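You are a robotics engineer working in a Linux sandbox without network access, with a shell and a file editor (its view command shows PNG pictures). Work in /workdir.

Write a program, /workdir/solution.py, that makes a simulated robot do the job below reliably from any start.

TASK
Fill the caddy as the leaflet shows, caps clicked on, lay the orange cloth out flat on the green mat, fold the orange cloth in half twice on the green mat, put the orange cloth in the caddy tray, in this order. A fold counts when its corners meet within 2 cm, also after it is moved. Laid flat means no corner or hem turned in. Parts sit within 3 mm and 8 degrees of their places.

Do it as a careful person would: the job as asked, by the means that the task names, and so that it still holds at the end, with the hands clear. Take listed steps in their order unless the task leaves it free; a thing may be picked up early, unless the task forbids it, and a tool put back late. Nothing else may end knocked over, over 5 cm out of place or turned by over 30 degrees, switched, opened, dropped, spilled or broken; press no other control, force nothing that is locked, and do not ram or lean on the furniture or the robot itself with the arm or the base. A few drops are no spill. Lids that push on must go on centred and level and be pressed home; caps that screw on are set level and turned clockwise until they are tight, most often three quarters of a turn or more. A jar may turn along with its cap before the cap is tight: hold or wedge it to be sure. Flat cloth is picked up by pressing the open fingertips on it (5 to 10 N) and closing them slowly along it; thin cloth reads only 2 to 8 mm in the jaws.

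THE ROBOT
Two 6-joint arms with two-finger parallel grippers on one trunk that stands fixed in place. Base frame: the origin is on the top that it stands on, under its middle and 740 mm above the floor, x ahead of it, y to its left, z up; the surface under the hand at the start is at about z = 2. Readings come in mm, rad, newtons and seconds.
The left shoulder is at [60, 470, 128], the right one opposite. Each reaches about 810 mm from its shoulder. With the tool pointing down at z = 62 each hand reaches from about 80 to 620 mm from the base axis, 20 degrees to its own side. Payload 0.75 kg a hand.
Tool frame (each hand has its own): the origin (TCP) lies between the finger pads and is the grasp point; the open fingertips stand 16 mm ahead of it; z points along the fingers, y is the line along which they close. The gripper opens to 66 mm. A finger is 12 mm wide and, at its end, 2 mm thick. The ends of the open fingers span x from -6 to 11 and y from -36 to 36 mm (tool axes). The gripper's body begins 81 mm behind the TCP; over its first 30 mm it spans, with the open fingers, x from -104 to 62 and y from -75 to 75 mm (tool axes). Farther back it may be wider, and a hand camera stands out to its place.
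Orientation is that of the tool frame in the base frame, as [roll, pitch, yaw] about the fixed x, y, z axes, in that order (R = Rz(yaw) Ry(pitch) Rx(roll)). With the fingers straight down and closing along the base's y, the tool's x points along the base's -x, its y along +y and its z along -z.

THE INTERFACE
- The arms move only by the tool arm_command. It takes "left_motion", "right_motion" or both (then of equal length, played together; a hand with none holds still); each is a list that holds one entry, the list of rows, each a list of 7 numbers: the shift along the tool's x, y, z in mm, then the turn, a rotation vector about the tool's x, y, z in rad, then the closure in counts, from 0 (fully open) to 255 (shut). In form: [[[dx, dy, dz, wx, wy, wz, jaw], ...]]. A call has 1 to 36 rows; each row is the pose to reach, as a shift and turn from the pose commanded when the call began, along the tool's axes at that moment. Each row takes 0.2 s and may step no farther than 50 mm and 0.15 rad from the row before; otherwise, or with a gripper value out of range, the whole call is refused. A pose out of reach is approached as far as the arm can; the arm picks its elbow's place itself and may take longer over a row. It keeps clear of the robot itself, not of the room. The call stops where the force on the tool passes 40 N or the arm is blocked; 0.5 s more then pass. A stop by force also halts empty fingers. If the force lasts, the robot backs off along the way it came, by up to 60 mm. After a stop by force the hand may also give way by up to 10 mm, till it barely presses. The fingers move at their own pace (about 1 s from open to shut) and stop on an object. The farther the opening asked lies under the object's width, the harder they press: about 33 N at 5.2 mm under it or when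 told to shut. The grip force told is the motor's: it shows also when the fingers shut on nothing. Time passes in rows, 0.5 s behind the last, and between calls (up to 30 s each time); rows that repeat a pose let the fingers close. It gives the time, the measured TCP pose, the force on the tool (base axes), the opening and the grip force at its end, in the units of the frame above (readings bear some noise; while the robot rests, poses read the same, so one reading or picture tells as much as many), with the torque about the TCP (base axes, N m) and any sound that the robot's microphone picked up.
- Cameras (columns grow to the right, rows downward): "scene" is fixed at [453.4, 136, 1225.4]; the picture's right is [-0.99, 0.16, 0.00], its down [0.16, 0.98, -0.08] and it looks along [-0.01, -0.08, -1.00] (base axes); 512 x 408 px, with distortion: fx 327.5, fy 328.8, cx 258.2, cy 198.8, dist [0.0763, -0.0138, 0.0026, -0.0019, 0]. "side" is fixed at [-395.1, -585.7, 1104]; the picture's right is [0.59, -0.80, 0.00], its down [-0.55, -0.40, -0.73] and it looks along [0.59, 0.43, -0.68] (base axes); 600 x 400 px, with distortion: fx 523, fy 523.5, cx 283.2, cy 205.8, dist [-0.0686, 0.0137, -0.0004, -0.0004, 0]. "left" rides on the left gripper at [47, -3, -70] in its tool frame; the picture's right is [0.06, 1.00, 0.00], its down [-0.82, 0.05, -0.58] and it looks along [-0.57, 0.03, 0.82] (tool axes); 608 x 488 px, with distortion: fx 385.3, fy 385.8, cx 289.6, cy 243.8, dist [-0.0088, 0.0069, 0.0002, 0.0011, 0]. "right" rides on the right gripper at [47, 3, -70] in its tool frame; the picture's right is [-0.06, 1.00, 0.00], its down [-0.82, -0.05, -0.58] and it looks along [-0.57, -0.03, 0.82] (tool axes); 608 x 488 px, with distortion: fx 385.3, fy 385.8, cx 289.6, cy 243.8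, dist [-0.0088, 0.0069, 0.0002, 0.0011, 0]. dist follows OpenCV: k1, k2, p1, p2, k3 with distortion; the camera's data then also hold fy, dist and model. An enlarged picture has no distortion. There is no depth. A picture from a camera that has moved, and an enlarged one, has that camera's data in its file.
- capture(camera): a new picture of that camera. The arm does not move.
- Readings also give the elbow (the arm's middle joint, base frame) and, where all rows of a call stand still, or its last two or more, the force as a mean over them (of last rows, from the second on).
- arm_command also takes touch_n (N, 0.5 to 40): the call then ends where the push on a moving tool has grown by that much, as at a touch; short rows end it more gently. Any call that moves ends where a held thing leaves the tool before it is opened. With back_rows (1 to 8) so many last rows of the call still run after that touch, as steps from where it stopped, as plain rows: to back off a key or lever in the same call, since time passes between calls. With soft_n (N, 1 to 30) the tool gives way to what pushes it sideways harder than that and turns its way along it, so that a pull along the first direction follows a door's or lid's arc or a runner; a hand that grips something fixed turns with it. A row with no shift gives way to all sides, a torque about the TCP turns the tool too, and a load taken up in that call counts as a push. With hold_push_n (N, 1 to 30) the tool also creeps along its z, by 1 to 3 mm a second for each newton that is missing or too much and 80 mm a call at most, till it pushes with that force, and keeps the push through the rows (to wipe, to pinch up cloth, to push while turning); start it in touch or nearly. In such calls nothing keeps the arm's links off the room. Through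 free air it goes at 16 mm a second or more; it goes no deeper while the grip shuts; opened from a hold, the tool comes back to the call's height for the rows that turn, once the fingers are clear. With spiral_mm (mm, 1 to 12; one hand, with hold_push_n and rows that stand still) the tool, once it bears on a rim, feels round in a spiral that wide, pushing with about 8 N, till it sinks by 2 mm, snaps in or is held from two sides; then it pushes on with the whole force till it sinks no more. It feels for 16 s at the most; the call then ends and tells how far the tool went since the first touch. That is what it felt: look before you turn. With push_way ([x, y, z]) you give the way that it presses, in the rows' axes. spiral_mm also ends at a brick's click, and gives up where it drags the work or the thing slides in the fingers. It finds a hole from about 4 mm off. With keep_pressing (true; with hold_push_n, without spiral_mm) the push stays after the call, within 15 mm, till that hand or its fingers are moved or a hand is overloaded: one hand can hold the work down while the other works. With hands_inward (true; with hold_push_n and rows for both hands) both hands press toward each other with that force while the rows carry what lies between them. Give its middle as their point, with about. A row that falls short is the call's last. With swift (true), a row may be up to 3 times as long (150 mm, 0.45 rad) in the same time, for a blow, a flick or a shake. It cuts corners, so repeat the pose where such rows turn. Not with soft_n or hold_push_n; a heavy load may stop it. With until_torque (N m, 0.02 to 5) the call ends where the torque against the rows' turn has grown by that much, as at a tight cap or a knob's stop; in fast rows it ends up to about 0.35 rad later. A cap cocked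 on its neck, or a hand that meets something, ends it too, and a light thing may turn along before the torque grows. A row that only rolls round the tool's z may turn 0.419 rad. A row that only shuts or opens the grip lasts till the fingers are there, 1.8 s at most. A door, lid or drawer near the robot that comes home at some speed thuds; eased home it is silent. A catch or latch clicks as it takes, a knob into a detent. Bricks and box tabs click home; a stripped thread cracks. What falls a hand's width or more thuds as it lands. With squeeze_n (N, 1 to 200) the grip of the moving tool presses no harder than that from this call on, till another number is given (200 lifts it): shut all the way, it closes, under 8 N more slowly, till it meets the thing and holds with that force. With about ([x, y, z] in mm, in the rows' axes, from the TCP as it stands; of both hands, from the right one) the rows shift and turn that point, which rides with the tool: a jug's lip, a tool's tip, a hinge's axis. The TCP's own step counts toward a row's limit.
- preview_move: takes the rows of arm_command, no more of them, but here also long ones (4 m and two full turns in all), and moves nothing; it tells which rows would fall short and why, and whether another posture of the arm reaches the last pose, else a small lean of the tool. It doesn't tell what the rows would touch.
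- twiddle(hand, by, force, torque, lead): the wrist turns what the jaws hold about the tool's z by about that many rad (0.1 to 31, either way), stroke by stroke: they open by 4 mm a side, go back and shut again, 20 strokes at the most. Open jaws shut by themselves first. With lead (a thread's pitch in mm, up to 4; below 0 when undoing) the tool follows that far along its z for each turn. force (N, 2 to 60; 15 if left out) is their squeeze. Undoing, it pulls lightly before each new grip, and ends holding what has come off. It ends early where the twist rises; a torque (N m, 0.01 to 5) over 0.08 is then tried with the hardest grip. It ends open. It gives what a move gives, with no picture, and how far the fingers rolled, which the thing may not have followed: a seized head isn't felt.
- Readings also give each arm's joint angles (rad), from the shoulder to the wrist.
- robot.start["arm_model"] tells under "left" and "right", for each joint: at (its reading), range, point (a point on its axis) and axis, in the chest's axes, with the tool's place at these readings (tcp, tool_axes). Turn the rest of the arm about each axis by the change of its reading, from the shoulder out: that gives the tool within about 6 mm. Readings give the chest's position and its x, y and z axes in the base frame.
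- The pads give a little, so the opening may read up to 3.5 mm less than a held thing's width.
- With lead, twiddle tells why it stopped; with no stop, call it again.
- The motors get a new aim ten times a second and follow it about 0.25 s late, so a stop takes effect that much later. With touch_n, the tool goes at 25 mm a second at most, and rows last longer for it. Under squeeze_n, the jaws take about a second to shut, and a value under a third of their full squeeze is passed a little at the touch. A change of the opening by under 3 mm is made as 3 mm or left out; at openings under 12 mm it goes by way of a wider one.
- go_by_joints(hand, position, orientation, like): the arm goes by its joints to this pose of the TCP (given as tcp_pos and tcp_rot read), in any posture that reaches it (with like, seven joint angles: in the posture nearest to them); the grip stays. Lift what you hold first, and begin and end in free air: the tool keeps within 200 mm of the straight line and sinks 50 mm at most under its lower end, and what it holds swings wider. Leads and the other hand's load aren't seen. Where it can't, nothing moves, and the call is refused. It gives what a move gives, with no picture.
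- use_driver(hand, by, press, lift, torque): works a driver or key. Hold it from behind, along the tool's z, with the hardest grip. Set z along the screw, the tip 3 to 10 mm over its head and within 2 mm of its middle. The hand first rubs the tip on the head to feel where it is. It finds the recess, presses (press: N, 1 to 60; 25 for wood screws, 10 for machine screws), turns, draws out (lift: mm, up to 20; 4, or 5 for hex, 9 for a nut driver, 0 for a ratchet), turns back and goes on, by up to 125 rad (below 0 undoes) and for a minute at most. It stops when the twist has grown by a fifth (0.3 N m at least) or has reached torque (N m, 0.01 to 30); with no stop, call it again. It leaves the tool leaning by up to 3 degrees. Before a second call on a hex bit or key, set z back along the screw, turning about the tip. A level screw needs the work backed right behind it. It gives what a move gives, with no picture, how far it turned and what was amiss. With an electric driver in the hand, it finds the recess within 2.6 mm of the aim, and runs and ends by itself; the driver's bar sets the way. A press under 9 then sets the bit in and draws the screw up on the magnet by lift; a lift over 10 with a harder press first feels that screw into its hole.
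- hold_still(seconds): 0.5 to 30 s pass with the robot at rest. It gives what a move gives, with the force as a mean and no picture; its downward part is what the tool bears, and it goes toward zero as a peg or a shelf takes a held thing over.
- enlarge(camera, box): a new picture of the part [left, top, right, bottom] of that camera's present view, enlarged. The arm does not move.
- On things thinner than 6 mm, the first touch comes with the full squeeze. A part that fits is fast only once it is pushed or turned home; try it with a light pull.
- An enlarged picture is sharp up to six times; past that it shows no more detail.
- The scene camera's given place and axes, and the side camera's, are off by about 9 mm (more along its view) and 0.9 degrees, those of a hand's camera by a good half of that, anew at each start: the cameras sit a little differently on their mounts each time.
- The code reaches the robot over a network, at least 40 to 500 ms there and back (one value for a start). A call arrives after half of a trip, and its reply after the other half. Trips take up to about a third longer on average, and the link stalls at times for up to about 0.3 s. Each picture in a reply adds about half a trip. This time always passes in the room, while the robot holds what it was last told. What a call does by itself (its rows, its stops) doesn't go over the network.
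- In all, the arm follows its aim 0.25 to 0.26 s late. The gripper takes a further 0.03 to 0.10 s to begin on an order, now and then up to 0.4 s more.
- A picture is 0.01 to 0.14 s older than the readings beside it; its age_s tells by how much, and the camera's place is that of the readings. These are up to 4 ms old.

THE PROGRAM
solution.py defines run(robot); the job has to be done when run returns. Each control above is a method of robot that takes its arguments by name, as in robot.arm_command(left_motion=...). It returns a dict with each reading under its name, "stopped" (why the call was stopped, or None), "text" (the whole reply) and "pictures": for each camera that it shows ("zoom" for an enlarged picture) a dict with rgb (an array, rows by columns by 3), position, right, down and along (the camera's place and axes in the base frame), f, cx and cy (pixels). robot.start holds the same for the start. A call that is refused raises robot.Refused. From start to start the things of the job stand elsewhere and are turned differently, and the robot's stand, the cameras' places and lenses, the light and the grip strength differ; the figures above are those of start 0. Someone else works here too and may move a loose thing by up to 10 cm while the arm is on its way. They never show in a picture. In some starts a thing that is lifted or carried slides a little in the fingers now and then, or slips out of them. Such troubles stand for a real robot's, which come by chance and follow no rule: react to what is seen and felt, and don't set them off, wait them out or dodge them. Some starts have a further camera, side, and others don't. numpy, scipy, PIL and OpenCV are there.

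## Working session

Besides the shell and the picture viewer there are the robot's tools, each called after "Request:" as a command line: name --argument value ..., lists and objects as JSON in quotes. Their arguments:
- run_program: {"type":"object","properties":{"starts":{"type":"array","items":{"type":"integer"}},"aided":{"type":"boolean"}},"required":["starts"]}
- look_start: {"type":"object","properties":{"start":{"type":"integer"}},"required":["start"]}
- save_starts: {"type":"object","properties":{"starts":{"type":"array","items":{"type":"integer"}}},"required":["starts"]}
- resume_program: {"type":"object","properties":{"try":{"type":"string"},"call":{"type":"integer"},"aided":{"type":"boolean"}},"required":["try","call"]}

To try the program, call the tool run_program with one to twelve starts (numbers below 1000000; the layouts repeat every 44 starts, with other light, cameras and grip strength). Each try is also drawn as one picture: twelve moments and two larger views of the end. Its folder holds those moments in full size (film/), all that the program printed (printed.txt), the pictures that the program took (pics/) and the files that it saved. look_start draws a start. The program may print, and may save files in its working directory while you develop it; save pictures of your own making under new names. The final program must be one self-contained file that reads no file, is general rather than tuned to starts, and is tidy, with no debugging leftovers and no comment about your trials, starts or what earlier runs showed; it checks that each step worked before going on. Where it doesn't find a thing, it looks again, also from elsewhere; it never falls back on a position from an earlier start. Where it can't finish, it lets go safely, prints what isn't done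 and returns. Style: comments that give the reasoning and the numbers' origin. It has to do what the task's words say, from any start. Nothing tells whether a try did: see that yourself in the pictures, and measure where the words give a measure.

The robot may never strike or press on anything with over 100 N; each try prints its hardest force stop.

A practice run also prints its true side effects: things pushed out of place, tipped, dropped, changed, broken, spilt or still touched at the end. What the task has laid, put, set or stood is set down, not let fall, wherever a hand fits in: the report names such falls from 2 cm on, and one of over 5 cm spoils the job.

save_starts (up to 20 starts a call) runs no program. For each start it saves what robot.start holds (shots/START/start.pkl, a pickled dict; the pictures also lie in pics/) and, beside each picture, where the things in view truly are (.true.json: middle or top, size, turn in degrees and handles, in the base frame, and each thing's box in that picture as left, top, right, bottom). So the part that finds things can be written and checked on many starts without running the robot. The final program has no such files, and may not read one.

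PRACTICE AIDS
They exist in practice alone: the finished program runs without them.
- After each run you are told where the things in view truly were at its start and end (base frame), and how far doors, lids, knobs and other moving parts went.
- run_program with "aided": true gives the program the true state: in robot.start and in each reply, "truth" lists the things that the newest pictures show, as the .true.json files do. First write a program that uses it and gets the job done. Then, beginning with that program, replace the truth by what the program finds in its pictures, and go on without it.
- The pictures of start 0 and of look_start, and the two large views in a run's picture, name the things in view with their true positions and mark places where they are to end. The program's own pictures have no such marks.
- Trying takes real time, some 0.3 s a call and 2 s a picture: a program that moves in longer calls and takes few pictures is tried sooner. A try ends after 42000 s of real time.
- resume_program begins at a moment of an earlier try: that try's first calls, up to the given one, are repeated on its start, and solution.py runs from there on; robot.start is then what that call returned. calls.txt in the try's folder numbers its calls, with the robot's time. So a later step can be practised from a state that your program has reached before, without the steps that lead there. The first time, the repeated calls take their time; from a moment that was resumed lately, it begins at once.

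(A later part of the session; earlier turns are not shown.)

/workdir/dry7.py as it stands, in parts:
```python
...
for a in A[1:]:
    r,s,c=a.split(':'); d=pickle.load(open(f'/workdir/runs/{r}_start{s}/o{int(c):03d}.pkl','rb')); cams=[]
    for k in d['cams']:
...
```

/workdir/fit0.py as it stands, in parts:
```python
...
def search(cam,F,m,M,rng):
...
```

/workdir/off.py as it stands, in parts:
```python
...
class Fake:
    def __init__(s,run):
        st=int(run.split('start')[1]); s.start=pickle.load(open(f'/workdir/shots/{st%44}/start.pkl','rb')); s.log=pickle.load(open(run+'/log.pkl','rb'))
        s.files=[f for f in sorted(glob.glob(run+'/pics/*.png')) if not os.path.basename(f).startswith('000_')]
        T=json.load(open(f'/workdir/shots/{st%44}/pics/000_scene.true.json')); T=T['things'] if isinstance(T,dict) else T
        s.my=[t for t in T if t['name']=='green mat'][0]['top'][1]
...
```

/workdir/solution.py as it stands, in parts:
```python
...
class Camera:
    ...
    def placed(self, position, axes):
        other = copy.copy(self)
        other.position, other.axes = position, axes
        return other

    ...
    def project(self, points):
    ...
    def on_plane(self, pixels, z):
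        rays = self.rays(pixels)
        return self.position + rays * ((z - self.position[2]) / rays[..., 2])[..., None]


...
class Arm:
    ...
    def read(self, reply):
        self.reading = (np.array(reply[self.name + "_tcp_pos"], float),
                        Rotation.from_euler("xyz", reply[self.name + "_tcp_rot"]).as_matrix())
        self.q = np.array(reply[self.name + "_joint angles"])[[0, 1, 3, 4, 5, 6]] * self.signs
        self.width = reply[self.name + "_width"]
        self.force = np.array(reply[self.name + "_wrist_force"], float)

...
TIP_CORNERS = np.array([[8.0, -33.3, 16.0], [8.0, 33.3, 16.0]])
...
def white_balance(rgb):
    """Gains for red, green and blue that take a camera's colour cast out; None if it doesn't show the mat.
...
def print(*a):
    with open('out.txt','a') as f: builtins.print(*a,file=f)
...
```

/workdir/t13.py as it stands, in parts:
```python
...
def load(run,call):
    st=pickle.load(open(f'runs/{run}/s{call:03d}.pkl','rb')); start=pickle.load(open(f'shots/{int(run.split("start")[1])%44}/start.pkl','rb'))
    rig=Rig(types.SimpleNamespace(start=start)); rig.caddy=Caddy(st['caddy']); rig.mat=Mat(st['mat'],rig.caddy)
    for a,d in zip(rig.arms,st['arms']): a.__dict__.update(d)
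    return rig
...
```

```bash
cd /workdir; ls runs/061_start71/pics | head -70 | tr '\n' ' '; cat > t60.py <<'E'
import sys,glob,json,pickle
exec(open('solution.py').read().split('# ---- dev only')[0])
from PIL import Image
run=sys.argv[1]
start=pickle.load(open(f'runs/{run}/start.pkl','rb'))
arm=Arm('left',start)
fs=sorted(glob.glob(f'runs/{run}/pics/*_left.png'))
pics=[np.array(Image.open(f).convert('RGB')) for f in fs[1:]]
g=white_balance(pics[0]); print(g)
pics=[np.minimum(p*g,255).round().astype(np.uint8) for p in pics]
image = np.max([cv2.GaussianBlur(rgb[..., 1].astype(np.float32), (0, 0), 0.8) for rgb in pics], 0)
lens = arm.lens.placed(*arm.mount)
print(lens.project(TIP_CORNERS))
tips=[]
for corner, expected in zip(TIP_CORNERS, lens.project(TIP_CORNERS)):
    left, top = expected.round().astype(int) - 65
    window = image[top:top + 130, left:left + 130]
    dark, bright = np.percentile(window, [3, 70])
    labels = cv2.connectedComponents((window < dark + 0.4 * (bright - dark)).astype(np.uint8))[1]
    rows, columns = np.nonzero(labels == np.bincount(labels[-10:].ravel(), minlength=2)[1:].argmax() + 1)
    best = np.argmax(-np.sign(corner[1]) * columns - rows)
    tips.append([columns[best] + left, rows[best] + top]); print(dark,bright)
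print(tips,np.diff(lens.on_plane(tips, TIP_CORNERS[0, 2]), axis=0))
im=cv2.cvtColor(image.astype(np.uint8),cv2.COLOR_GRAY2BGR)
for t in tips: cv2.circle(im,tuple(int(v) for v in t),4,(0,0,255))
for t in lens.project(TIP_CORNERS): cv2.circle(im,tuple(int(v) for v in t),4,(0,255,0))
cv2.imwrite('v/a.png',np.hstack([im,pics[6][...,::-1]]))
E
python3 t60.py 061_start71 | head
```

```text
000_left.json 000_left.png 000_right.json 000_right.png 000_scene.json 000_scene.png 000_side.json 000_side.png 005_scene.json 005_scene.png 007_left.json 007_left.png 010_left.json 010_left.png 012_left.json 012_left.png 015_left.json 015_left.png 017_left.json 017_left.png 020_left.json 020_left.png 022_left.json 022_left.png 025_left.json 025_left.png 027_left.json 027_left.png 030_left.json 030_left.png 032_left.json 032_left.png 034_left.json 034_left.png 037_left.json 037_left.png 039_left.json 039_left.png 042_left.json 042_left.png 044_left.json 044_left.png 047_left.json 047_left.png 049_left.json 049_left.png 052_left.json 052_left.png 054_left.json 054_left.png 057_left.json 057_left.png [1.         1.00439422 1.08474576]
[[152.28960156 164.0129885 ]
 [427.85822427 179.25013911]]
34.4535542678833 140.5425003051758
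40.410860481262205 130.0495391845703
[[np.int64(123), np.int64(161)], [np.int64(452), np.int64(182)]] [[-0.73050197 79.5565003   0.        ]]
```

View /workdir/v/a.png

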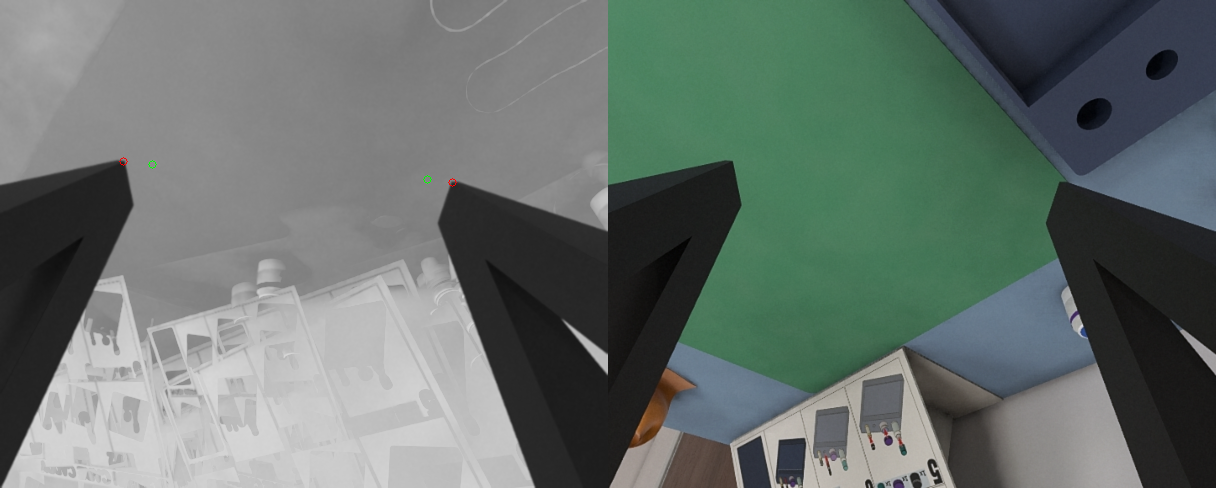

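```bash
cd /workdir; cat > t61.py <<'E'
import sys,glob,pickle
exec(open('solution.py').read().split('# ---- dev only')[0])
np.set_printoptions(suppress=True,precision=1,linewidth=200)
seen={}
for d in sorted(glob.glob('runs/0[56]*_start*')):
    fs=sorted(glob.glob(d+'/s[0-9]*.pkl'))
    if not fs: continue
    s=d.split('start')[1]
    if s in seen: continue
    try: st=pickle.load(open(fs[0],'rb'))
    except Exception as e: continue
    seen[s]=[a['mount'][1].T@a['errors'][15:18] for a in st['arms']]
E=np.array(list(seen.values())).reshape(-1,3); print(len(E),E.mean(0),E.std(0),E.min(0),E.max(0))
E
python3 t61.py | head; cat fq.py | head -30; python3 fq.py 061 | head -60
```

```text
76 [-0.9 -0.   0.1] [3.  2.8 5.4] [-10.   -7.6 -10.4] [ 6.5  6.2 13.2]
# fq.py RUNS : fold quality table
import sys,glob,re,numpy as np
for r in sys.argv[1:]:
  for f in sorted(glob.glob(f'runs/{r}_start*/out.txt')):
    row=[]
    for l in open(f):
        m=re.match(r'K #(\d+) .*\|box \[(\d+)\. +(\d+)\.\] fill ([\d.]+).*\|(\[\[.*\]\]) (\S+) (\S+)',l)
        if m:
            C=np.array(eval(m[5]),float); D=np.linalg.norm(C[:,None]-C,axis=-1); D2=np.linalg.norm((C[:,None]-C)[...,:2],axis=-1)
            if D.max()>200: sp='%2.0f'%np.sort(D,1)[:,1].max()
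            else: sp='%2.0f/%2.0f z%2.0f'%(D.max(),D2.max(),C[:,2].max())
            row.append(f'#{m[1]} {m[2]}x{m[3]} {m[4][1:]} {sp}')
    if row: print(f[5:-8].replace('_start',':').ljust(7),' | '.join(row))
061:46  #189 285x149 .916 34 | #372 282x145 .962  6 | #400 139x139 .965 12/12 z 9 | #413 145x144 .945 27/27 z 7 | #440 145x138 .945 15/15 z10 | #451 144x135 .911 26/ 9 z30
061:54  #401 282x142 .970 10 | #435 144x135 .949 22/22 z 6 | #446 148x142 .935 41/41 z 3
061:66  #169 245x140 .684 194 | #318 285x148 .940  8 | #347 135x137 .980 113/113 z 4 | #358 136x136 .953 116/116 z 5 | #385 150x139 .950 110/110 z 6 | #396 151x138 .952 111/111 z 7
061:70  #323 279x145 .960 17 | #352 139x139 .962 18/12 z19 | #363 144x146 .936 29/29 z 9 | #390 149x143 .929 19/18 z16 | #403 149x144 .846 31/15 z35
061:74  #210 281x146 .941  5 | #236 139x142 .954 11/11 z 8 | #247 147x137 .938 37/37 z 4 | #272 146x147 .922 29/29 z 6 | #283 148x144 .890 14/14 z 9
061:75  #352 283x146 .953 10 | #385 139x138 .973 17/17 z12 | #396 149x136 .924 31/29 z15
061:76  #200 281x144 .955  7 | #234 138x144 .960 11/11 z 5 | #245 144x144 .936 29/29 z 3 | #274 144x138 .934 14/14 z 7 | #287 143x137 .935 12/12 z 6
061:81  #137 279x145 .956  5 | #173 136x138 .968 107/107 z 5 | #186 137x138 .969 113/113 z 5 | #215 161x140 .909 112/112 z 7 | #548 282x147 .949  8 | #578 144x140 .945 23/23 z 7 | #590 150x139 .953 32/32 z 3
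061:82  #294 288x145 .950 30 | #328 146x141 .934 40/39 z 9 | #341 151x144 .904 58/56 z16
061:84  #269 284x146 .961 12 | #303 136x137 .980 111/111 z 7 | #316 135x143 .947 120/120 z 5 | #343 152x134 .928 111/111 z 8 | #355 155x137 .918 113/113 z10
```

```bash
cd /workdir; for s in 66 81 84; do echo == $s; grep -E '^K' runs/061_start$s/out.txt | awk '/\|flat/{f=1} f' | grep -E 'flat|box|lifted|before|slid|clamped|over|\|open |off' | cut -c1-230 | head -40 | awk '/\|flat/{n++} {print}' | tail -32; done 2>&1 | head -100
```

```text
== 66
K #144 t=217 w=1341 |flat | [65.5, 65.8] |[[223, -190, 3], [496, -189, 3], [498, 83, 3], [225, 86, 3]] 0.99 9.0
K #169 t=275 w=1599 |box [245. 140.] fill 0.684 hidden 0 | [0.0, 65.8] |[[313, -180, 3], [537, -143, 16], [514, -149, 22], [465, -59, 3]] 0.31 45.0
K #179 t=293 w=1640 |square 0.282 sides [237. 115. 199.  51.] flaws [1.6 0.9 6.9 0.9] off [ 72. -75.] | [66.1, 65.8] |[[313, -180, 3], [537, -143, 16], [514, -149, 22], [465, -59, 3]] 0.31 45.0
K #208 t=344 w=1985 |open | [2.0, 44.2] |[[462, -298, 1], [312, -115, 4], [409, 59, 23], [296, -111, 3]] 0.47 33.0
K #236 t=388 w=2359 |open | [43.4, 45.6] |[[459, -163, 3], [447, 101, 3], [182, 88, 4], [196, -152, 1]] 0.87 23.0
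K #246 t=399 w=2398 |square 0.864 sides [263. 260. 260. 241.] flaws [1.1 0.8 0.8 1.6] off [-35.  28.] | [66.1, 66.1] |[[459, -161, 3], [446, 102, 3], [180, 90, 3], [195, -151, 1]] 0.88 21.0
K #260 t=422 w=2473 |square 0.949 sides [271. 269. 272. 257.] flaws [1.1 1.2 0.7 0.7] off [ 0. 10.] | [66.1, 65.5] |[[493, -191, 3], [497, 82, 3], [225, 90, 3], [220, -169, 3]] 0.95 10.0
K #278 t=446 w=2554 |square 0.959 sides [272. 263. 270. 273.] flaws [1.1 1.  0.5 0.7] off [-11.  10.] | [66.1, 66.1] |[[486, -187, 3], [489, 81, 3], [216, 99, 3], [213, -175, 3]] 0.97 9.0
K #294 t=471 w=2630 |square 0.965 sides [267. 268. 277. 270.] flaws [1.  1.6 0.4 0.7] off [-4.  7.] | [66.1, 66.1] |[[494, -191, 3], [493, 80, 3], [221, 92, 3], [219, -177, 3]] 0.97 10.0
K #294 t=471 w=2630 |flat | [66.1, 66.1] |[[494, -191, 3], [493, 80, 3], [221, 92, 3], [219, -177, 3]] 0.97 10.0
K #318 t=517 w=2892 |box [285. 148.] fill 0.940 hidden 41 | [1.7, 65.5] |[[504, -158, 4], [496, -157, 3], [220, -158, 3], [228, -159, 4]] 0.5 28.0
K #320 t=520 w=2912 |lifted [[503.0, -18.0], [504.0, -156.0], [222.0, -141.0]] [260,-51,,68] [,266,-196,,292] | [1.7, 65.5] |[[504, -158, 4], [496, -157, 3], [221, -142, 3], [231, -145, 4]] 0.46 80.0
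K #324 t=527 w=2966 |before [261,-51,,71] [233,-83,,36] | [1.7, 65.5] |[[504, -158, 4], [496, -157, 3], [221, -140, 3], [232, -143, 4]] 0.46 83.0
K #326 t=529 w=2976 |slid [261,-52,,72] [262,-82,,38] | [1.7, 65.5] |[[504, -158, 4], [496, -157, 3], [221, -140, 3], [232, -143, 4]] 0.46 83.0
K #328 t=530 w=2989 |slid [261,-52,,72] [,261,-110,,,44] | [1.7, 65.5] |[[504, -158, 3], [496, -157, 3], [224, -143, 3], [237, -148, 4]] 0.46 84.0
K #330 t=532 w=3005 |clamped [260,-52,,73] [,242,-109,,,24] | [1.7, 1.7] |[[504, -159, 3], [495, -157, 3], [223, -146, 12], [242, -149, 4]] 0.46 84.0
K #338 t=544 w=3103 |over [[490.0, -35.0], [488.0, -126.0]] [486,-39,,21] [,488,-123,,,16] | [1.7, 1.7] |[[492, -161, 4], [484, -160, 3], [489, -166, 17], [394, -106, 4]] 0.25 32.0
K #340 t=546 w=3120 |open [499,-35,,26] [,510,-137,,,11] | [21.8, 36.1] |[[491, -162, 3], [484, -160, 3], [490, -163, 3], [394, -106, 4]] 0.25 28.0
K #342 t=549 w=3132 |off [499,,,4,,93] [,534,-150,,100] | [21.8, 36.1] |[[492, -162, 3], [484, -160, 3], [490, -163, 4], [394, -106, 4]] 0.25 28.0
K #347 t=554 w=3147 |box [135. 137.] fill 0.980 hidden 0 | [66.1, 66.1] |[[492, -162, 3], [484, -160, 3], [490, -163, 4], [394, -106, 4]] 0.25 28.0
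K #358 t=568 w=3215 |box [136. 136.] fill 0.953 hidden 0 | [66.1, 66.1] |[[496, -162, 3], [484, -160, 3], [497, -164, 4], [396, -107, 5]] 0.25 28.0
K #379 t=601 w=3433 |off [306,333,146] [,294,-398,,264] | [29.7, 66.1] |[[268, 202, 6], [266, 207, 5], [265, 207, 6], [288, 310, 6]] 0.26 23.0
K #385 t=609 w=3456 |box [150. 139.] fill 0.950 hidden 0 | [65.8, 66.1] |[[268, 202, 6], [266, 207, 5], [265, 207, 6], [288, 310, 6]] 0.26 23.0
K #396 t=626 w=3535 |box [151. 138.] fill 0.952 hidden 0 | [66.1, 66.1] |[[271, 187, 6], [270, 192, 5], [267, 192, 7], [288, 297, 6]] 0.26 24.0
== 81
K #166 t=256 w=1572 |open [480,-45,,27] [,481,-115,,,20] | [22.1, 36.3] |[[394, -98, 4], [478, -161, 3], [480, -161, 3], [478, -147, 5]] 0.26 32.0
K #168 t=259 w=1587 |off [476,,-7,,93] [,503,-129,,110] | [22.1, 36.3] |[[394, -98, 4], [478, -161, 3], [480, -161, 3], [478, -147, 5]] 0.26 27.0
K #173 t=264 w=1601 |box [136. 138.] fill 0.968 hidden 0 | [65.5, 66.0] |[[394, -98, 4], [478, -161, 3], [480, -161, 3], [478, -147, 5]] 0.26 27.0
K #186 t=281 w=1676 |box [137. 138.] fill 0.969 hidden 0 | [65.5, 66.0] |[[392, -93, 4], [482, -161, 4], [480, -161, 3], [479, -151, 5]] 0.27 22.0
K #209 t=316 w=1924 |off [302,336,153] [,293,-398,,264] | [29.9, 66.0] |[[277, 313, 6], [238, 208, 6], [236, 210, 5], [249, 224, 7]] 0.27 33.0
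K #215 t=324 w=1946 |box [161. 140.] fill 0.909 hidden 0 | [65.8, 66.0] |[[277, 313, 6], [238, 208, 6], [236, 210, 5], [249, 224, 7]] 0.27 33.0
K #233 t=348 w=2009 |square 0.269 sides [134. 136. 136. 134.] flaws [1.  1.  0.5 1.2] off [-48. 341.] | [65.8, 66.0] |[[277, 313, 6], [238, 208, 6], [236, 210, 5], [249, 224, 7]] 0.27 33.0
K #257 t=390 w=2325 |square 0.232 sides [ 84. 209.  30. 206.] flaws [1.2 0.4 6.3 3.8] off [-31.  56.] | [66.0, 66.0] |[[268, 64, 28], [299, -90, 3], [257, 8, 3], [271, 78, 10]] 0.26 47.0
K #287 t=439 w=2678 |open | [1.8, 43.9] |[[232, -94, 3], [390, -258, 19], [335, -169, 3], [411, 65, 25]] 0.57 38.0
K #319 t=484 w=3007 |open | [44.6, 43.9] |[[182, -209, 1], [423, -211, 20], [454, 40, 3], [186, 46, 4]] 0.93 20.0
K #328 t=494 w=3041 |square 0.916 sides [268. 246. 249. 251.] flaws [ 0.4 10.1  1.1  1. ] off [-39. -30.] | [66.0, 65.5] |[[180, -208, 1], [423, -211, 20], [454, 40, 3], [184, 47, 3]] 0.93 20.0
K #344 t=519 w=3130 |square 0.952 sides [272. 268. 264. 258.] flaws [0.7 4.5 0.7 0.4] off [ -1. -22.] | [66.0, 65.3] |[[228, -218, 3], [484, -193, 15], [476, 68, 3], [203, 41, 4]] 0.96 20.0
K #362 t=544 w=3219 |square 0.967 sides [271. 251. 263. 272.] flaws [0.6 2.6 1.3 0.8] off [-36. -16.] | [66.0, 66.0] |[[180, -202, 1], [441, -200, 16], [460, 57, 3], [186, 73, 1]] 0.98 20.0
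K #384 t=578 w=3410 |square 0.912 sides [270. 251. 258. 269.] flaws [0.3 1.3 1.1 1. ] off [-31. -19.] | [66.0, 66.0] |[[198, -207, 3], [451, -211, 13], [463, 42, 3], [190, 66, 2]] 0.92 18.0
K #399 t=601 w=3506 |square 0.966 sides [272. 263. 266. 268.] flaws [0.8 2.2 1.  0.5] off [ -3. -14.] | [65.5, 66.0] |[[220, -204, 3], [486, -198, 8], [486, 64, 3], [211, 67, 3]] 0.97 11.0
K #417 t=626 w=3604 |square 0.967 sides [273. 258. 266. 272.] flaws [0.9 1.8 0.8 1.1] off [-35.  -4.] | [66.0, 66.0] |[[182, -190, 1], [451, -192, 11], [461, 66, 3], [186, 84, 1]] 0.98 14.0
K #433 t=651 w=3707 |square 0.975 sides [271. 265. 267. 270.] flaws [0.8 2.  1.  0.6] off [-3. -2.] | [65.5, 65.8] |[[219, -192, 3], [487, -185, 9], [485, 79, 3], [210, 80, 3]] 0.98 11.0
K #451 t=676 w=3810 |square 0.964 sides [271. 258. 265. 271.] flaws [1.2 2.2 1.4 1.1] off [-37.  -3.] | [65.5, 65.8] |[[180, -188, 1], [447, -189, 15], [458, 70, 3], [184, 86, 1]] 0.98 17.0
K #475 t=711 w=3972 |square 0.891 sides [270. 249. 252. 269.] flaws [0.4 2.5 0.9 1.1] off [-33.  -5.] | [66.0, 66.0] |[[199, -194, 3], [451, -198, 7], [461, 53, 3], [188, 78, 2]] 0.91 13.0
K #490 t=734 w=4059 |square 0.962 sides [271. 267. 270. 267.] flaws [0.7 1.5 1.  0.6] off [-6. -1.] | [66.0, 66.0] |[[214, -188, 3], [482, -195, 11], [484, 75, 3], [209, 82, 3]] 0.98 14.0
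K #508 t=759 w=4136 |square 0.971 sides [272. 265. 275. 274.] flaws [0.9 0.7 0.4 0.6] off [-10.  -1.] | [65.8, 66.0] |[[207, -193, 3], [480, -194, 11], [483, 74, 3], [207, 85, 3]] 0.99 14.0
K #524 t=784 w=4228 |square 0.973 sides [270. 268. 276. 274.] flaws [0.8 1.5 0.5 0.6] off [-6. -3.] | [65.5, 65.5] |[[213, -196, 3], [486, -195, 12], [483, 77, 3], [209, 81, 3]] 0.98 14.0
K #524 t=784 w=4228 |flat | [65.5, 65.5] |[[213, -196, 3], [486, -195, 12], [483, 77, 3], [209, 81, 3]] 0.98 14.0
K #548 t=833 w=4506 |box [282. 147.] fill 0.949 hidden 73 | [2.3, 66.0] |[[215, -159, 6], [488, -159, 13], [489, -158, 5], [213, -158, 6]] 0.51 27.0
K #550 t=836 w=4523 |lifted [[494.0, -20.0], [492.0, -136.0], [216.0, -144.0]] [252,-51,,72] [,257,-200,,296] | [2.3, 66.0] |[[216, -146, 3], [488, -159, 13], [489, -158, 5], [213, -143, 3]] 0.46 82.0
K #554 t=843 w=4571 |before [253,-52,,75] [223,-85,,37] | [2.3, 66.0] |[[216, -144, 3], [488, -159, 13], [489, -158, 5], [213, -141, 3]] 0.46 84.0
K #556 t=844 w=4581 |slid [253,-52,,75] [250,-85,,35] | [2.3, 66.0] |[[216, -144, 3], [488, -159, 13], [489, -158, 5], [214, -141, 3]] 0.46 85.0
K #559 t=847 w=4595 |slid [253,-52,,75] [,251,-113,,,44] | [2.3, 66.0] |[[221, -154, 12], [488, -159, 13], [489, -158, 5], [217, -150, 17]] 0.46 85.0
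K #561 t=849 w=4607 |clamped [252,-53,,76] [,232,-112,,,23] | [2.3, 2.1] |[[224, -158, 26], [487, -160, 13], [488, -158, 5], [220, -155, 28]] 0.46 87.0
K #569 t=860 w=4699 |over [[482.0, -38.0], [476.0, -110.0]] [483,-37,,21] [,475,-109,,,14] | [2.3, 2.1] |[[492, -145, 30], [489, -162, 3], [488, -159, 3], [485, -144, 32]] 0.25 32.0
K #571 t=862 w=4728 |open [484,-46,,28] [,483,-109,,,13] | [22.3, 36.1] |[[508, -150, 14], [489, -162, 3], [488, -158, 3], [503, -148, 14]] 0.26 30.0
K #573 t=866 w=4757 |off [480,,-9,100] [,508,-119,,103] | [22.3, 36.1] |[[509, -151, 3], [489, -163, 3], [488, -158, 3], [505, -149, 7]] 0.27 18.0
== 84
K #245 t=453 w=2438 |flat | [66.0, 66.0] |[[499, -193, 6], [492, 80, 3], [216, 81, 4], [226, -191, 11]] 1.0 11.0
K #269 t=506 w=2710 |box [284. 146.] fill 0.961 hidden 30 | [1.8, 65.8] |[[496, -158, 6], [494, -155, 3], [218, -158, 3], [223, -155, 14]] 0.5 23.0
K #271 t=509 w=2734 |lifted [[500.0, -19.0], [498.0, -155.0], [220.0, -143.0]] [258,-52,,69] [,262,-200,,293] | [1.8, 65.8] |[[496, -158, 6], [494, -155, 3], [218, -144, 3], [223, -143, 9]] 0.45 79.0
K #278 t=521 w=2825 |before [260,-52,,72] [229,-85,,38] | [1.8, 65.8] |[[496, -158, 6], [494, -155, 3], [219, -141, 3], [224, -140, 9]] 0.45 83.0
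K #280 t=523 w=2843 |slid [260,-52,,72] [257,-87,,38] | [1.8, 65.8] |[[496, -158, 6], [494, -155, 3], [219, -141, 3], [224, -140, 9]] 0.45 83.0
K #284 t=528 w=2879 |slid [260,-53,,74] [,258,-114,,,45] | [1.8, 65.8] |[[496, -158, 6], [494, -155, 3], [223, -139, 3], [232, -141, 7]] 0.44 84.0
K #286 t=531 w=2900 |clamped [260,-53,,74] [,240,-115,,,21] | [1.8, 1.5] |[[496, -158, 6], [494, -155, 3], [223, -142, 7], [234, -144, 4]] 0.44 84.0
K #294 t=544 w=3025 |over [[487.0, -36.0], [482.0, -131.0]] [483,-39,,18] [,481,-128,,,16] | [1.8, 1.5] |[[486, -162, 6], [483, -159, 4], [482, -166, 10], [391, -103, 4]] 0.26 27.0
K #296 t=548 w=3048 |open [499,-32,,26] [,502,-142,,,11] | [21.8, 35.6] |[[487, -162, 3], [483, -159, 2], [484, -164, 6], [392, -103, 4]] 0.26 26.0
K #298 t=551 w=3065 |off [498,,,8,,91] [,523,-156,,100] | [21.8, 35.4] |[[486, -162, 7], [483, -159, 3], [482, -164, 7], [392, -103, 4]] 0.26 26.0
K #303 t=558 w=3083 |box [136. 137.] fill 0.980 hidden 0 | [66.0, 65.6] |[[486, -162, 7], [483, -159, 3], [482, -164, 7], [392, -103, 4]] 0.26 26.0
K #316 t=578 w=3165 |box [135. 143.] fill 0.947 hidden 0 | [66.0, 66.0] |[[487, -163, 4], [483, -159, 3], [491, -171, 5], [392, -104, 5]] 0.26 28.0
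K #337 t=620 w=3481 |off [300,339,146] [,295,-397,,265] | [29.9, 66.0] |[[264, 214, 8], [265, 215, 6], [251, 218, 8], [278, 324, 6]] 0.26 26.0
K #343 t=629 w=3509 |box [152. 134.] fill 0.928 hidden 0 | [66.0, 66.0] |[[264, 214, 8], [265, 215, 6], [251, 218, 8], [278, 324, 6]] 0.26 26.0
K #355 t=651 w=3625 |box [155. 137.] fill 0.918 hidden 0 | [66.0, 66.0] |[[267, 207, 10], [269, 208, 5], [251, 215, 7], [278, 319, 6]] 0.27 26.0
```

```bash
cd /workdir; cat > f2.py <<'E'
# f2.py RUNS : fold-2 insertion table
import sys,glob,re,numpy as np
for r in sys.argv[1:]:
  for f in sorted(glob.glob(f'runs/{r}_start*/out.txt')):
    cur=None
    for l in open(f):
        m=re.match(r'K #(\d+) .*?\|(lifted|before|slid|clamped|over|open \[|off|box)(.*?)\| (\[.*?\]) \|(\[\[.*\]\]) (\S+) (\S+)',l)
        if not m: continue
        C=np.array(eval(m[5]),float); tips=[np.array([float(x) for x in re.findall(r'-?\d+',t)]) for t in re.findall(r'\[[-\d,]+\]',m[3])[-2:]]
        if m[2]=='lifted':
            near=np.argsort(C[:,0])[:2]; cur=dict(n=m[1],near=near,C0=C,seen=eval(re.search(r'\[\[.*\]\]',m[3])[0]),L=tips[0],s=[])
        elif cur and m[2] in('before','slid'): cur['s'].append(tips[1])
        elif cur and m[2]=='clamped': cur['w']=m[4]; cur['Cc']=C[cur['near']]; cur['R']=tips[1]
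        elif cur and m[2]=='over': cur['over']=C
        elif cur and m[2]=='box' and 'over' in cur:
            D=np.linalg.norm(C[:,None]-C,axis=-1).max(); n=cur['C0'][cur['near']]; sc=np.r_[cur['seen'][2],0]
            print(f[5:-8].replace('_start',':').ljust(7),cur['n'].rjust(4),'%3.0f'%D,cur['w'],'near',(n-sc).astype(int).tolist(),'L',(cur['L']-sc).astype(int).tolist(),'R',[(s-sc).astype(int).tolist() for s in cur['s']],(cur['R']-sc).astype(int).tolist(),'z',cur['Cc'][:,2].astype(int).tolist()); cur=None
E
python3 f2.py 050 051 053 054 055 056 057 058 059 060 061 | head -70
```

```text
050:4    430  17 [1.7, 1.9] near [[-2, 1, 3], [-2, -2, 3]] L [30, 92, 69] R [[9, 59, 38], [39, 59, 35], [38, 29, 35]] [28, 30, 24] z [35, 32]
050:7    434  20 [1.8, 1.9] near [[0, -1, 3], [0, 7, 3]] L [26, 94, 73] R [[9, 59, 35], [38, 59, 35], [38, 33, 35]] [21, 34, 23] z [19, 29]
051:14   212  22 [1.8, 1.8] near [[-1, -2, 3], [5, 1, 3]] L [36, 90, 69] R [[11, 57, 34], [38, 59, 34], [37, 31, 33]] [26, 26, 22] z [31, 15]
051:19   155  11 [1.9, 1.9] near [[-3, 3, 3], [-2, -2, 4]] L [30, 94, 72] R [[8, 56, 37], [35, 60, 35], [36, 32, 35]] [23, 28, 24] z [33, 32]
051:22   152  13 [1.8, 1.9] near [[-1, -1, 3], [2, -1, 9]] L [32, 91, 71] R [[11, 61, 36], [39, 57, 34], [39, 30, 35]] [29, 29, 24] z [31, 37]
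051:9    188  17 [1.9, 1.9] near [[-2, 0, 4], [-1, 4, 3]] L [37, 92, 69] R [[9, 59, 37], [40, 59, 35], [39, 28, 35]] [25, 31, 24] z [33, 29]
053:19   198  19 [1.9, 1.9] near [[0, -2, 3], [2, -1, 11]] L [36, 95, 70] R [[10, 59, 37], [41, 59, 34], [39, 30, 34]] [29, 24, 22] z [30, 35]
053:22   346  12 [2.2, 1.9] near [[-2, -1, 3], [0, -2, 8]] L [30, 92, 71] R [[12, 58, 37], [38, 57, 36], [37, 29, 35]] [21, 28, 22] z [29, 31]
054:1    155   8 [1.7, 2.0] near [[-1, -1, 4], [2, -3, 4]] L [32, 90, 70] R [[13, 56, 35], [39, 58, 34], [41, 30, 34]] [29, 27, 22] z [34, 37]
054:10   214  25 [2.0, 2.0] near [[-5, 27, 3], [-1, -1, 3]] L [34, 93, 66] R [[12, 57, 34], [41, 58, 34], [40, 28, 34]] [23, 31, 21] z [29, 25]
054:14   162  22 [1.8, 2.1] near [[-1, -1, 3], [0, 1, 4]] L [34, 94, 68] R [[11, 59, 36], [41, 58, 35], [37, 29, 34]] [27, 25, 23] z [12, 35]
054:22   213  12 [1.8, 1.9] near [[-1, -1, 3], [0, -2, 4]] L [31, 93, 71] R [[10, 60, 37], [38, 60, 34], [36, 32, 34]] [22, 28, 22] z [28, 34]
054:3    168  18 [1.6, 2.2] near [[-2, -1, 3], [1, 0, 4]] L [34, 94, 67] R [[12, 58, 35], [39, 59, 37], [38, 31, 37]] [26, 29, 24] z [3, 24]
054:38   170  13 [1.6, 1.9] near [[-2, -1, 3], [4, 0, 4]] L [34, 94, 71] R [[9, 60, 36], [38, 60, 35], [38, 31, 34]] [27, 24, 24] z [29, 33]
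055:1    167  83 [1.7, 1.3] near [[-1, -1, 3], [0, -1, 3]] L [32, 96, 68] R [[7, 58, 36], [35, 58, 35], [37, 31, 36]] [24, 31, 21] z [22, 3]
055:23   213  22 [1.8, 1.8] near [[-2, 1, 3], [1, -2, 4]] L [32, 89, 68] R [[8, 58, 35], [37, 58, 35], [35, 31, 35]] [28, 25, 24] z [19, 31]
055:3    167  10 [1.6, 1.9] near [[-1, 0, 3], [4, -1, 4]] L [31, 96, 67] R [[10, 59, 35], [37, 63, 35], [37, 33, 33]] [23, 31, 22] z [27, 31]
055:9    162  11 [1.9, 2.2] near [[-1, -3, 7], [-1, -2, 5]] L [31, 97, 70] R [[6, 57, 37], [32, 59, 36], [35, 33, 36]] [28, 30, 25] z [39, 33]
061:46   374  12 [1.8, 1.9] near [[-4, 3, 3], [0, -2, 3]] L [25, 94, 68] R [[9, 57, 37], [39, 57, 36], [39, 29, 44]] [18, 30, 24] z [23, 31]
061:54   403  22 [1.8, 1.8] near [[-2, 0, 3], [2, 1, 3]] L [32, 96, 67] R [[11, 59, 37], [40, 58, 38], [41, 28, 43]] [22, 30, 22] z [31, 23]
061:66   320 113 [1.7, 1.7] near [[-1, -1, 3], [9, -4, 4]] L [38, 90, 68] R [[11, 58, 36], [40, 59, 38], [39, 31, 44]] [20, 32, 24] z [12, 4]
061:70   325  18 [1.7, 2.0] near [[-2, -2, 3], [-1, -2, 10]] L [30, 91, 67] R [[9, 60, 37], [37, 61, 35], [36, 32, 43]] [19, 31, 22] z [7, 17]
061:74   212  11 [1.7, 1.8] near [[-2, -2, 3], [4, -3, 6]] L [32, 92, 67] R [[3, 61, 37], [32, 63, 36], [33, 34, 42]] [16, 31, 21] z [11, 10]
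061:75   354  17 [2.0, 2.1] near [[-2, 0, 3], [2, 1, 4]] L [29, 96, 69] R [[6, 60, 36], [33, 62, 36], [34, 33, 44]] [15, 34, 24] z [7, 8]
061:76   202  11 [1.6, 1.8] near [[-1, -1, 3], [2, 0, 4]] L [35, 95, 70] R [[9, 58, 39], [36, 58, 36], [37, 29, 44]] [18, 30, 25] z [29, 34]
061:81   139 107 [1.8, 1.6] near [[-1, 0, 3], [0, -1, 3]] L [32, 93, 68] R [[6, 58, 36], [34, 62, 37], [35, 32, 46]] [21, 30, 22] z [15, 3]
061:81   550  23 [2.3, 2.1] near [[-3, 1, 3], [0, -2, 3]] L [36, 93, 72] R [[7, 59, 37], [34, 59, 35], [35, 31, 44]] [16, 32, 23] z [28, 26]
061:82   296  40 [2.0, 2.0] near [[-1, -1, 3], [2, 2, 13]] L [27, 95, 68] R [[9, 60, 38], [36, 57, 37], [38, 29, 46]] [20, 33, 24] z [20, 27]
061:84   271 111 [1.8, 1.5] near [[-2, -1, 3], [3, 0, 9]] L [38, 91, 69] R [[9, 58, 38], [37, 56, 38], [38, 29, 45]] [20, 28, 21] z [7, 4]
```

```bash
cd /workdir; cat > pc.py <<'E'
# pc.py COLS W run:start:call,call... : the program's own pictures by log index -> v/a.png
import sys,glob,pickle,cv2,numpy as np
cols,W=int(sys.argv[1]),int(sys.argv[2]); ims=[]
for a in sys.argv[3:]:
    r,s,cs=a.split(':'); d=f'runs/{r}_start{s}'; log=pickle.load(open(d+'/log.pkl','rb'))
    caps=[i+1 for i,l in enumerate(log) if l['call'] in('capture','enlarge')]
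    fs=[f for f in sorted(glob.glob(d+'/pics/*.png'),key=lambda f:int(f.split('/')[-1].split('_')[0])) if not f.split('/')[-1].startswith('000')]
    for c in cs.split(','):
        k=max(i for i,n in enumerate(caps) if n<=int(c)); im=cv2.imread(fs[k]); im=cv2.resize(im,(W,int(W*.8)),interpolation=cv2.INTER_AREA)
        cv2.putText(im,f'{s}:{caps[k]}',(4,16),0,.5,(255,255,255),1); ims.append(im)
while len(ims)%cols: ims.append(ims[0]*0)
cv2.imwrite('v/a.png',np.vstack([np.hstack(ims[i:i+cols]) for i in range(0,len(ims),cols)]))
E
grep -E 'before|slid|clamped' runs/061_start76/out.txt runs/061_start81/out.txt | cut -c1-70 | head -12; python3 pc.py 4 400 061:66:324,326,328,330 061:84:278,280,284,286
```

```text
runs/061_start76/out.txt:K #208 t=328 w=1875 |before [251,-52,,74] [22
runs/061_start76/out.txt:K #212 t=332 w=1903 |slid [251,-52,,75] [251,
runs/061_start76/out.txt:K #215 t=334 w=1924 |slid [251,-52,,75] [,252
runs/061_start76/out.txt:K #217 t=336 w=1943 |clamped [250,-53,,77] [,
runs/061_start81/out.txt:K #144 t=233 w=1394 |before [250,-51,,72] [22
runs/061_start81/out.txt:K #149 t=237 w=1421 |slid [251,-51,,73] [250,
runs/061_start81/out.txt:K #154 t=241 w=1451 |slid [251,-51,,73] [,251
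runs/061_start81/out.txt:K #156 t=243 w=1465 |clamped [251,-51,,74] [,
runs/061_start81/out.txt:K #554 t=843 w=4571 |before [253,-52,,75] [22
runs/061_start81/out.txt:K #556 t=844 w=4581 |slid [253,-52,,75] [250,
runs/061_start81/out.txt:K #559 t=847 w=4595 |slid [253,-52,,75] [,251
runs/061_start81/out.txt:K #561 t=849 w=4607 |clamped [252,-53,,76] [,
```

```bash
cd /workdir; python3 pc.py 4 440 061:66:324,326,328,330 061:84:278,280,284,286 061:81:144,149,154,156 061:76:208,212,215,217; echo ok
```

```text
ok
```

View /workdir/v/a.png

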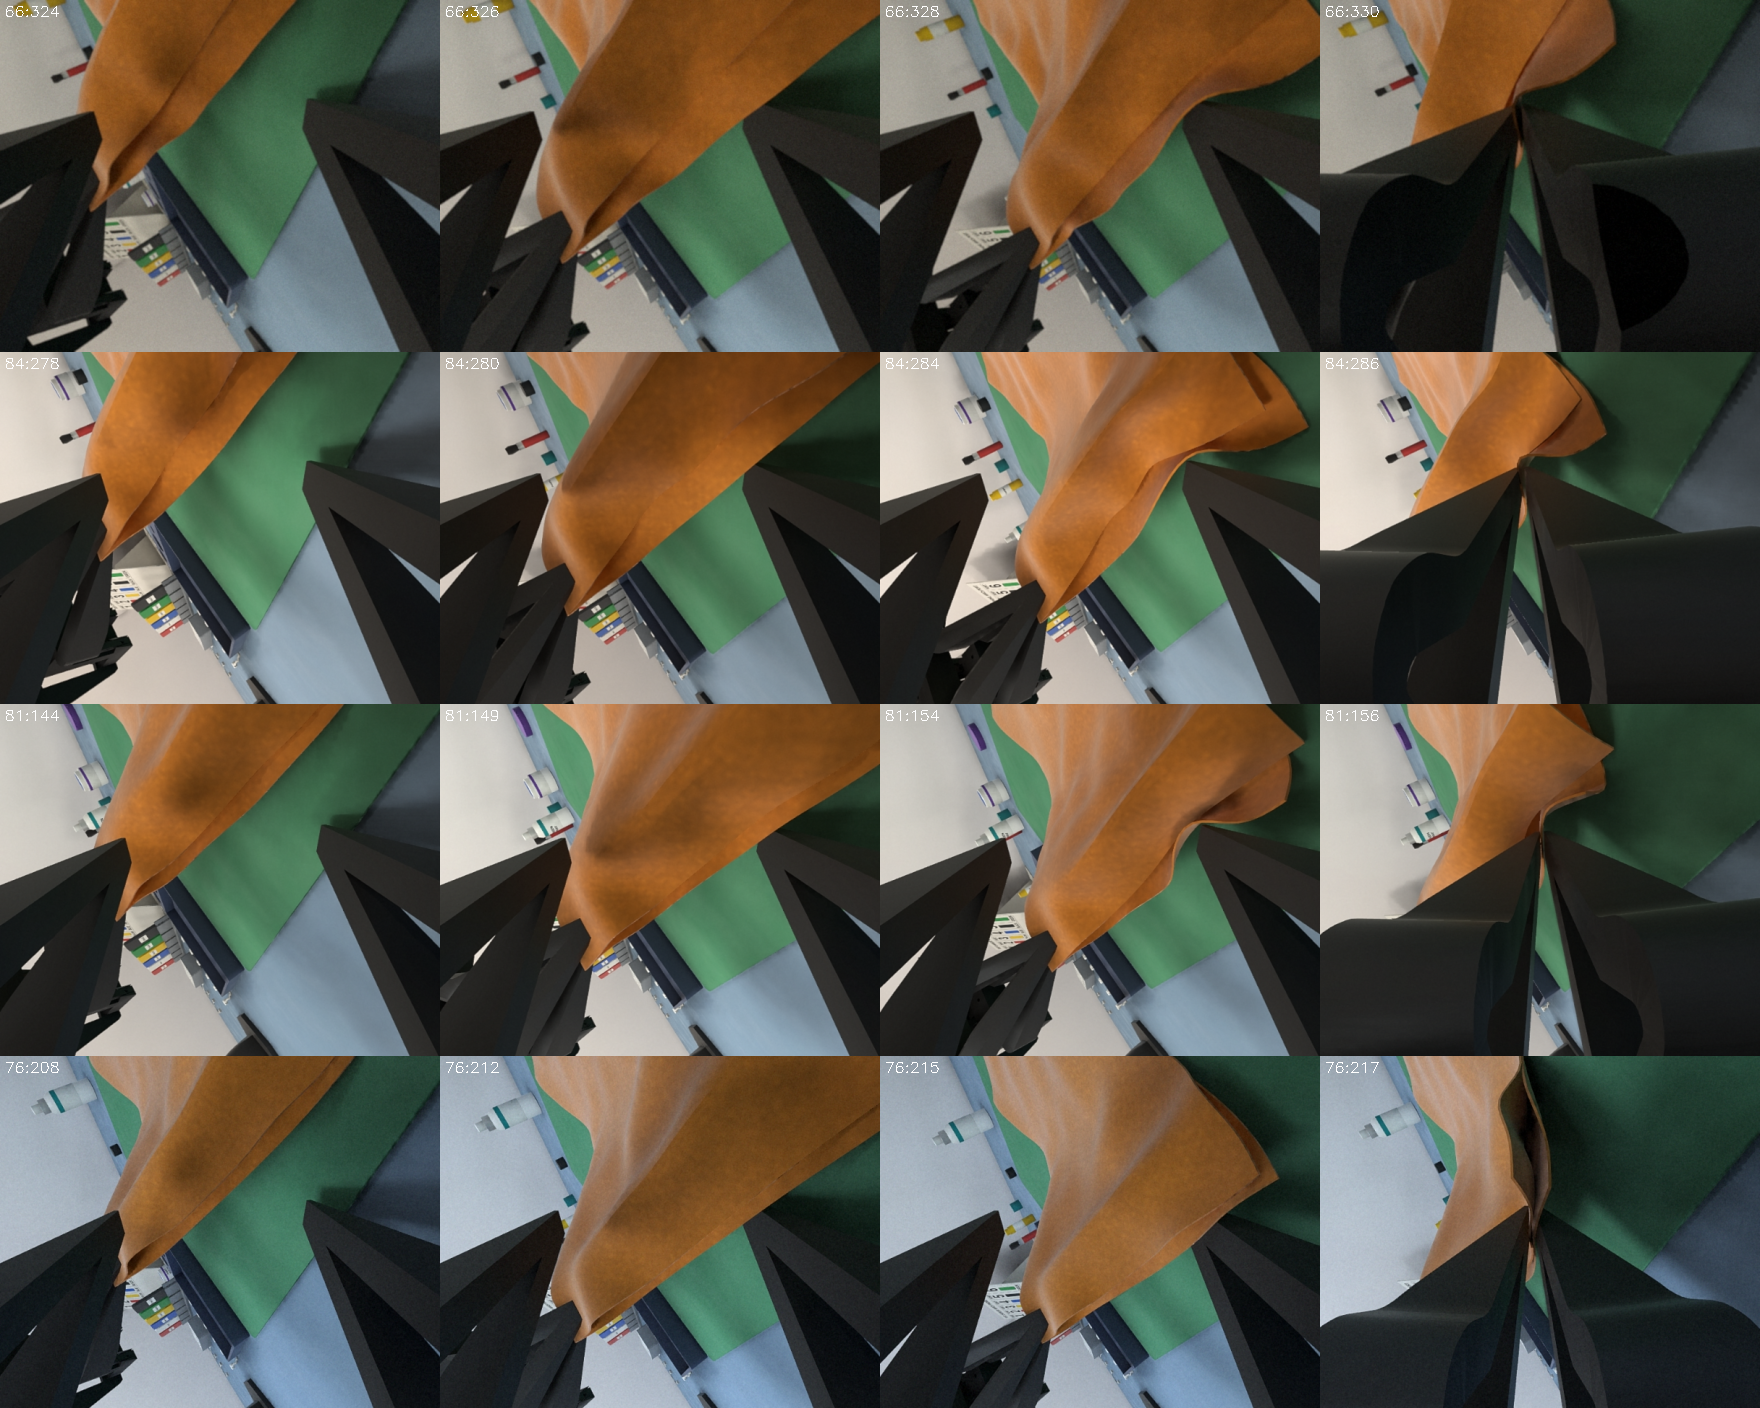

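```bash
cd /workdir; cat t41.py | head -30; grep -E 'before|slid|clamped' runs/055_start1/out.txt runs/054_start3/out.txt runs/061_start74/out.txt | cut -c1-50 | head -12;  python3 t41.py 061:66:347 061:84:303 061:81:173 061:76:234 061:46:400 061:82:328 061:54:435 061:74:236
```

```text
from plan import *
ims=[];lab=[]
for a in sys.argv[1:]:
    r,s,c=a.split(':'); d=pickle.load(open(f'runs/{r}_start{s}/o{int(c):03d}.pkl','rb')); cams=cams_of(d); o=Outline(cams,d['around']); mid=(o.rim.max(0)+o.rim.min(0))/2
    for cam in cams[:2]:
        im,px=ortho(cam,mid,100,.5,8)
        for i,k in enumerate(d['C']): cv2.circle(im,px(k),3,(255,0,0),1); cv2.putText(im,str(i),px(k+[4,-4,0]),0,.4,(255,0,0),1)
        ims.append(im); lab.append(a)
mont(ims,'v/a.png',6,300,300,lab)
runs/055_start1/out.txt:K #173 t=254 w=1950 |befor
runs/055_start1/out.txt:K #177 t=257 w=1995 |slid 
runs/055_start1/out.txt:K #182 t=261 w=2056 |slid 
runs/055_start1/out.txt:K #184 t=263 w=2087 |clamp
runs/054_start3/out.txt:K #173 t=295 w=1205 |befor
runs/054_start3/out.txt:K #176 t=299 w=1221 |slid 
runs/054_start3/out.txt:K #180 t=303 w=1239 |slid 
runs/054_start3/out.txt:K #181 t=305 w=1248 |clamp
runs/061_start74/out.txt:K #216 t=322 w=1977 |befo
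runs/061_start74/out.txt:K #218 t=323 w=1987 |slid
runs/061_start74/out.txt:K #220 t=324 w=1999 |slid
runs/061_start74/out.txt:K #222 t=326 w=2015 |clam
```

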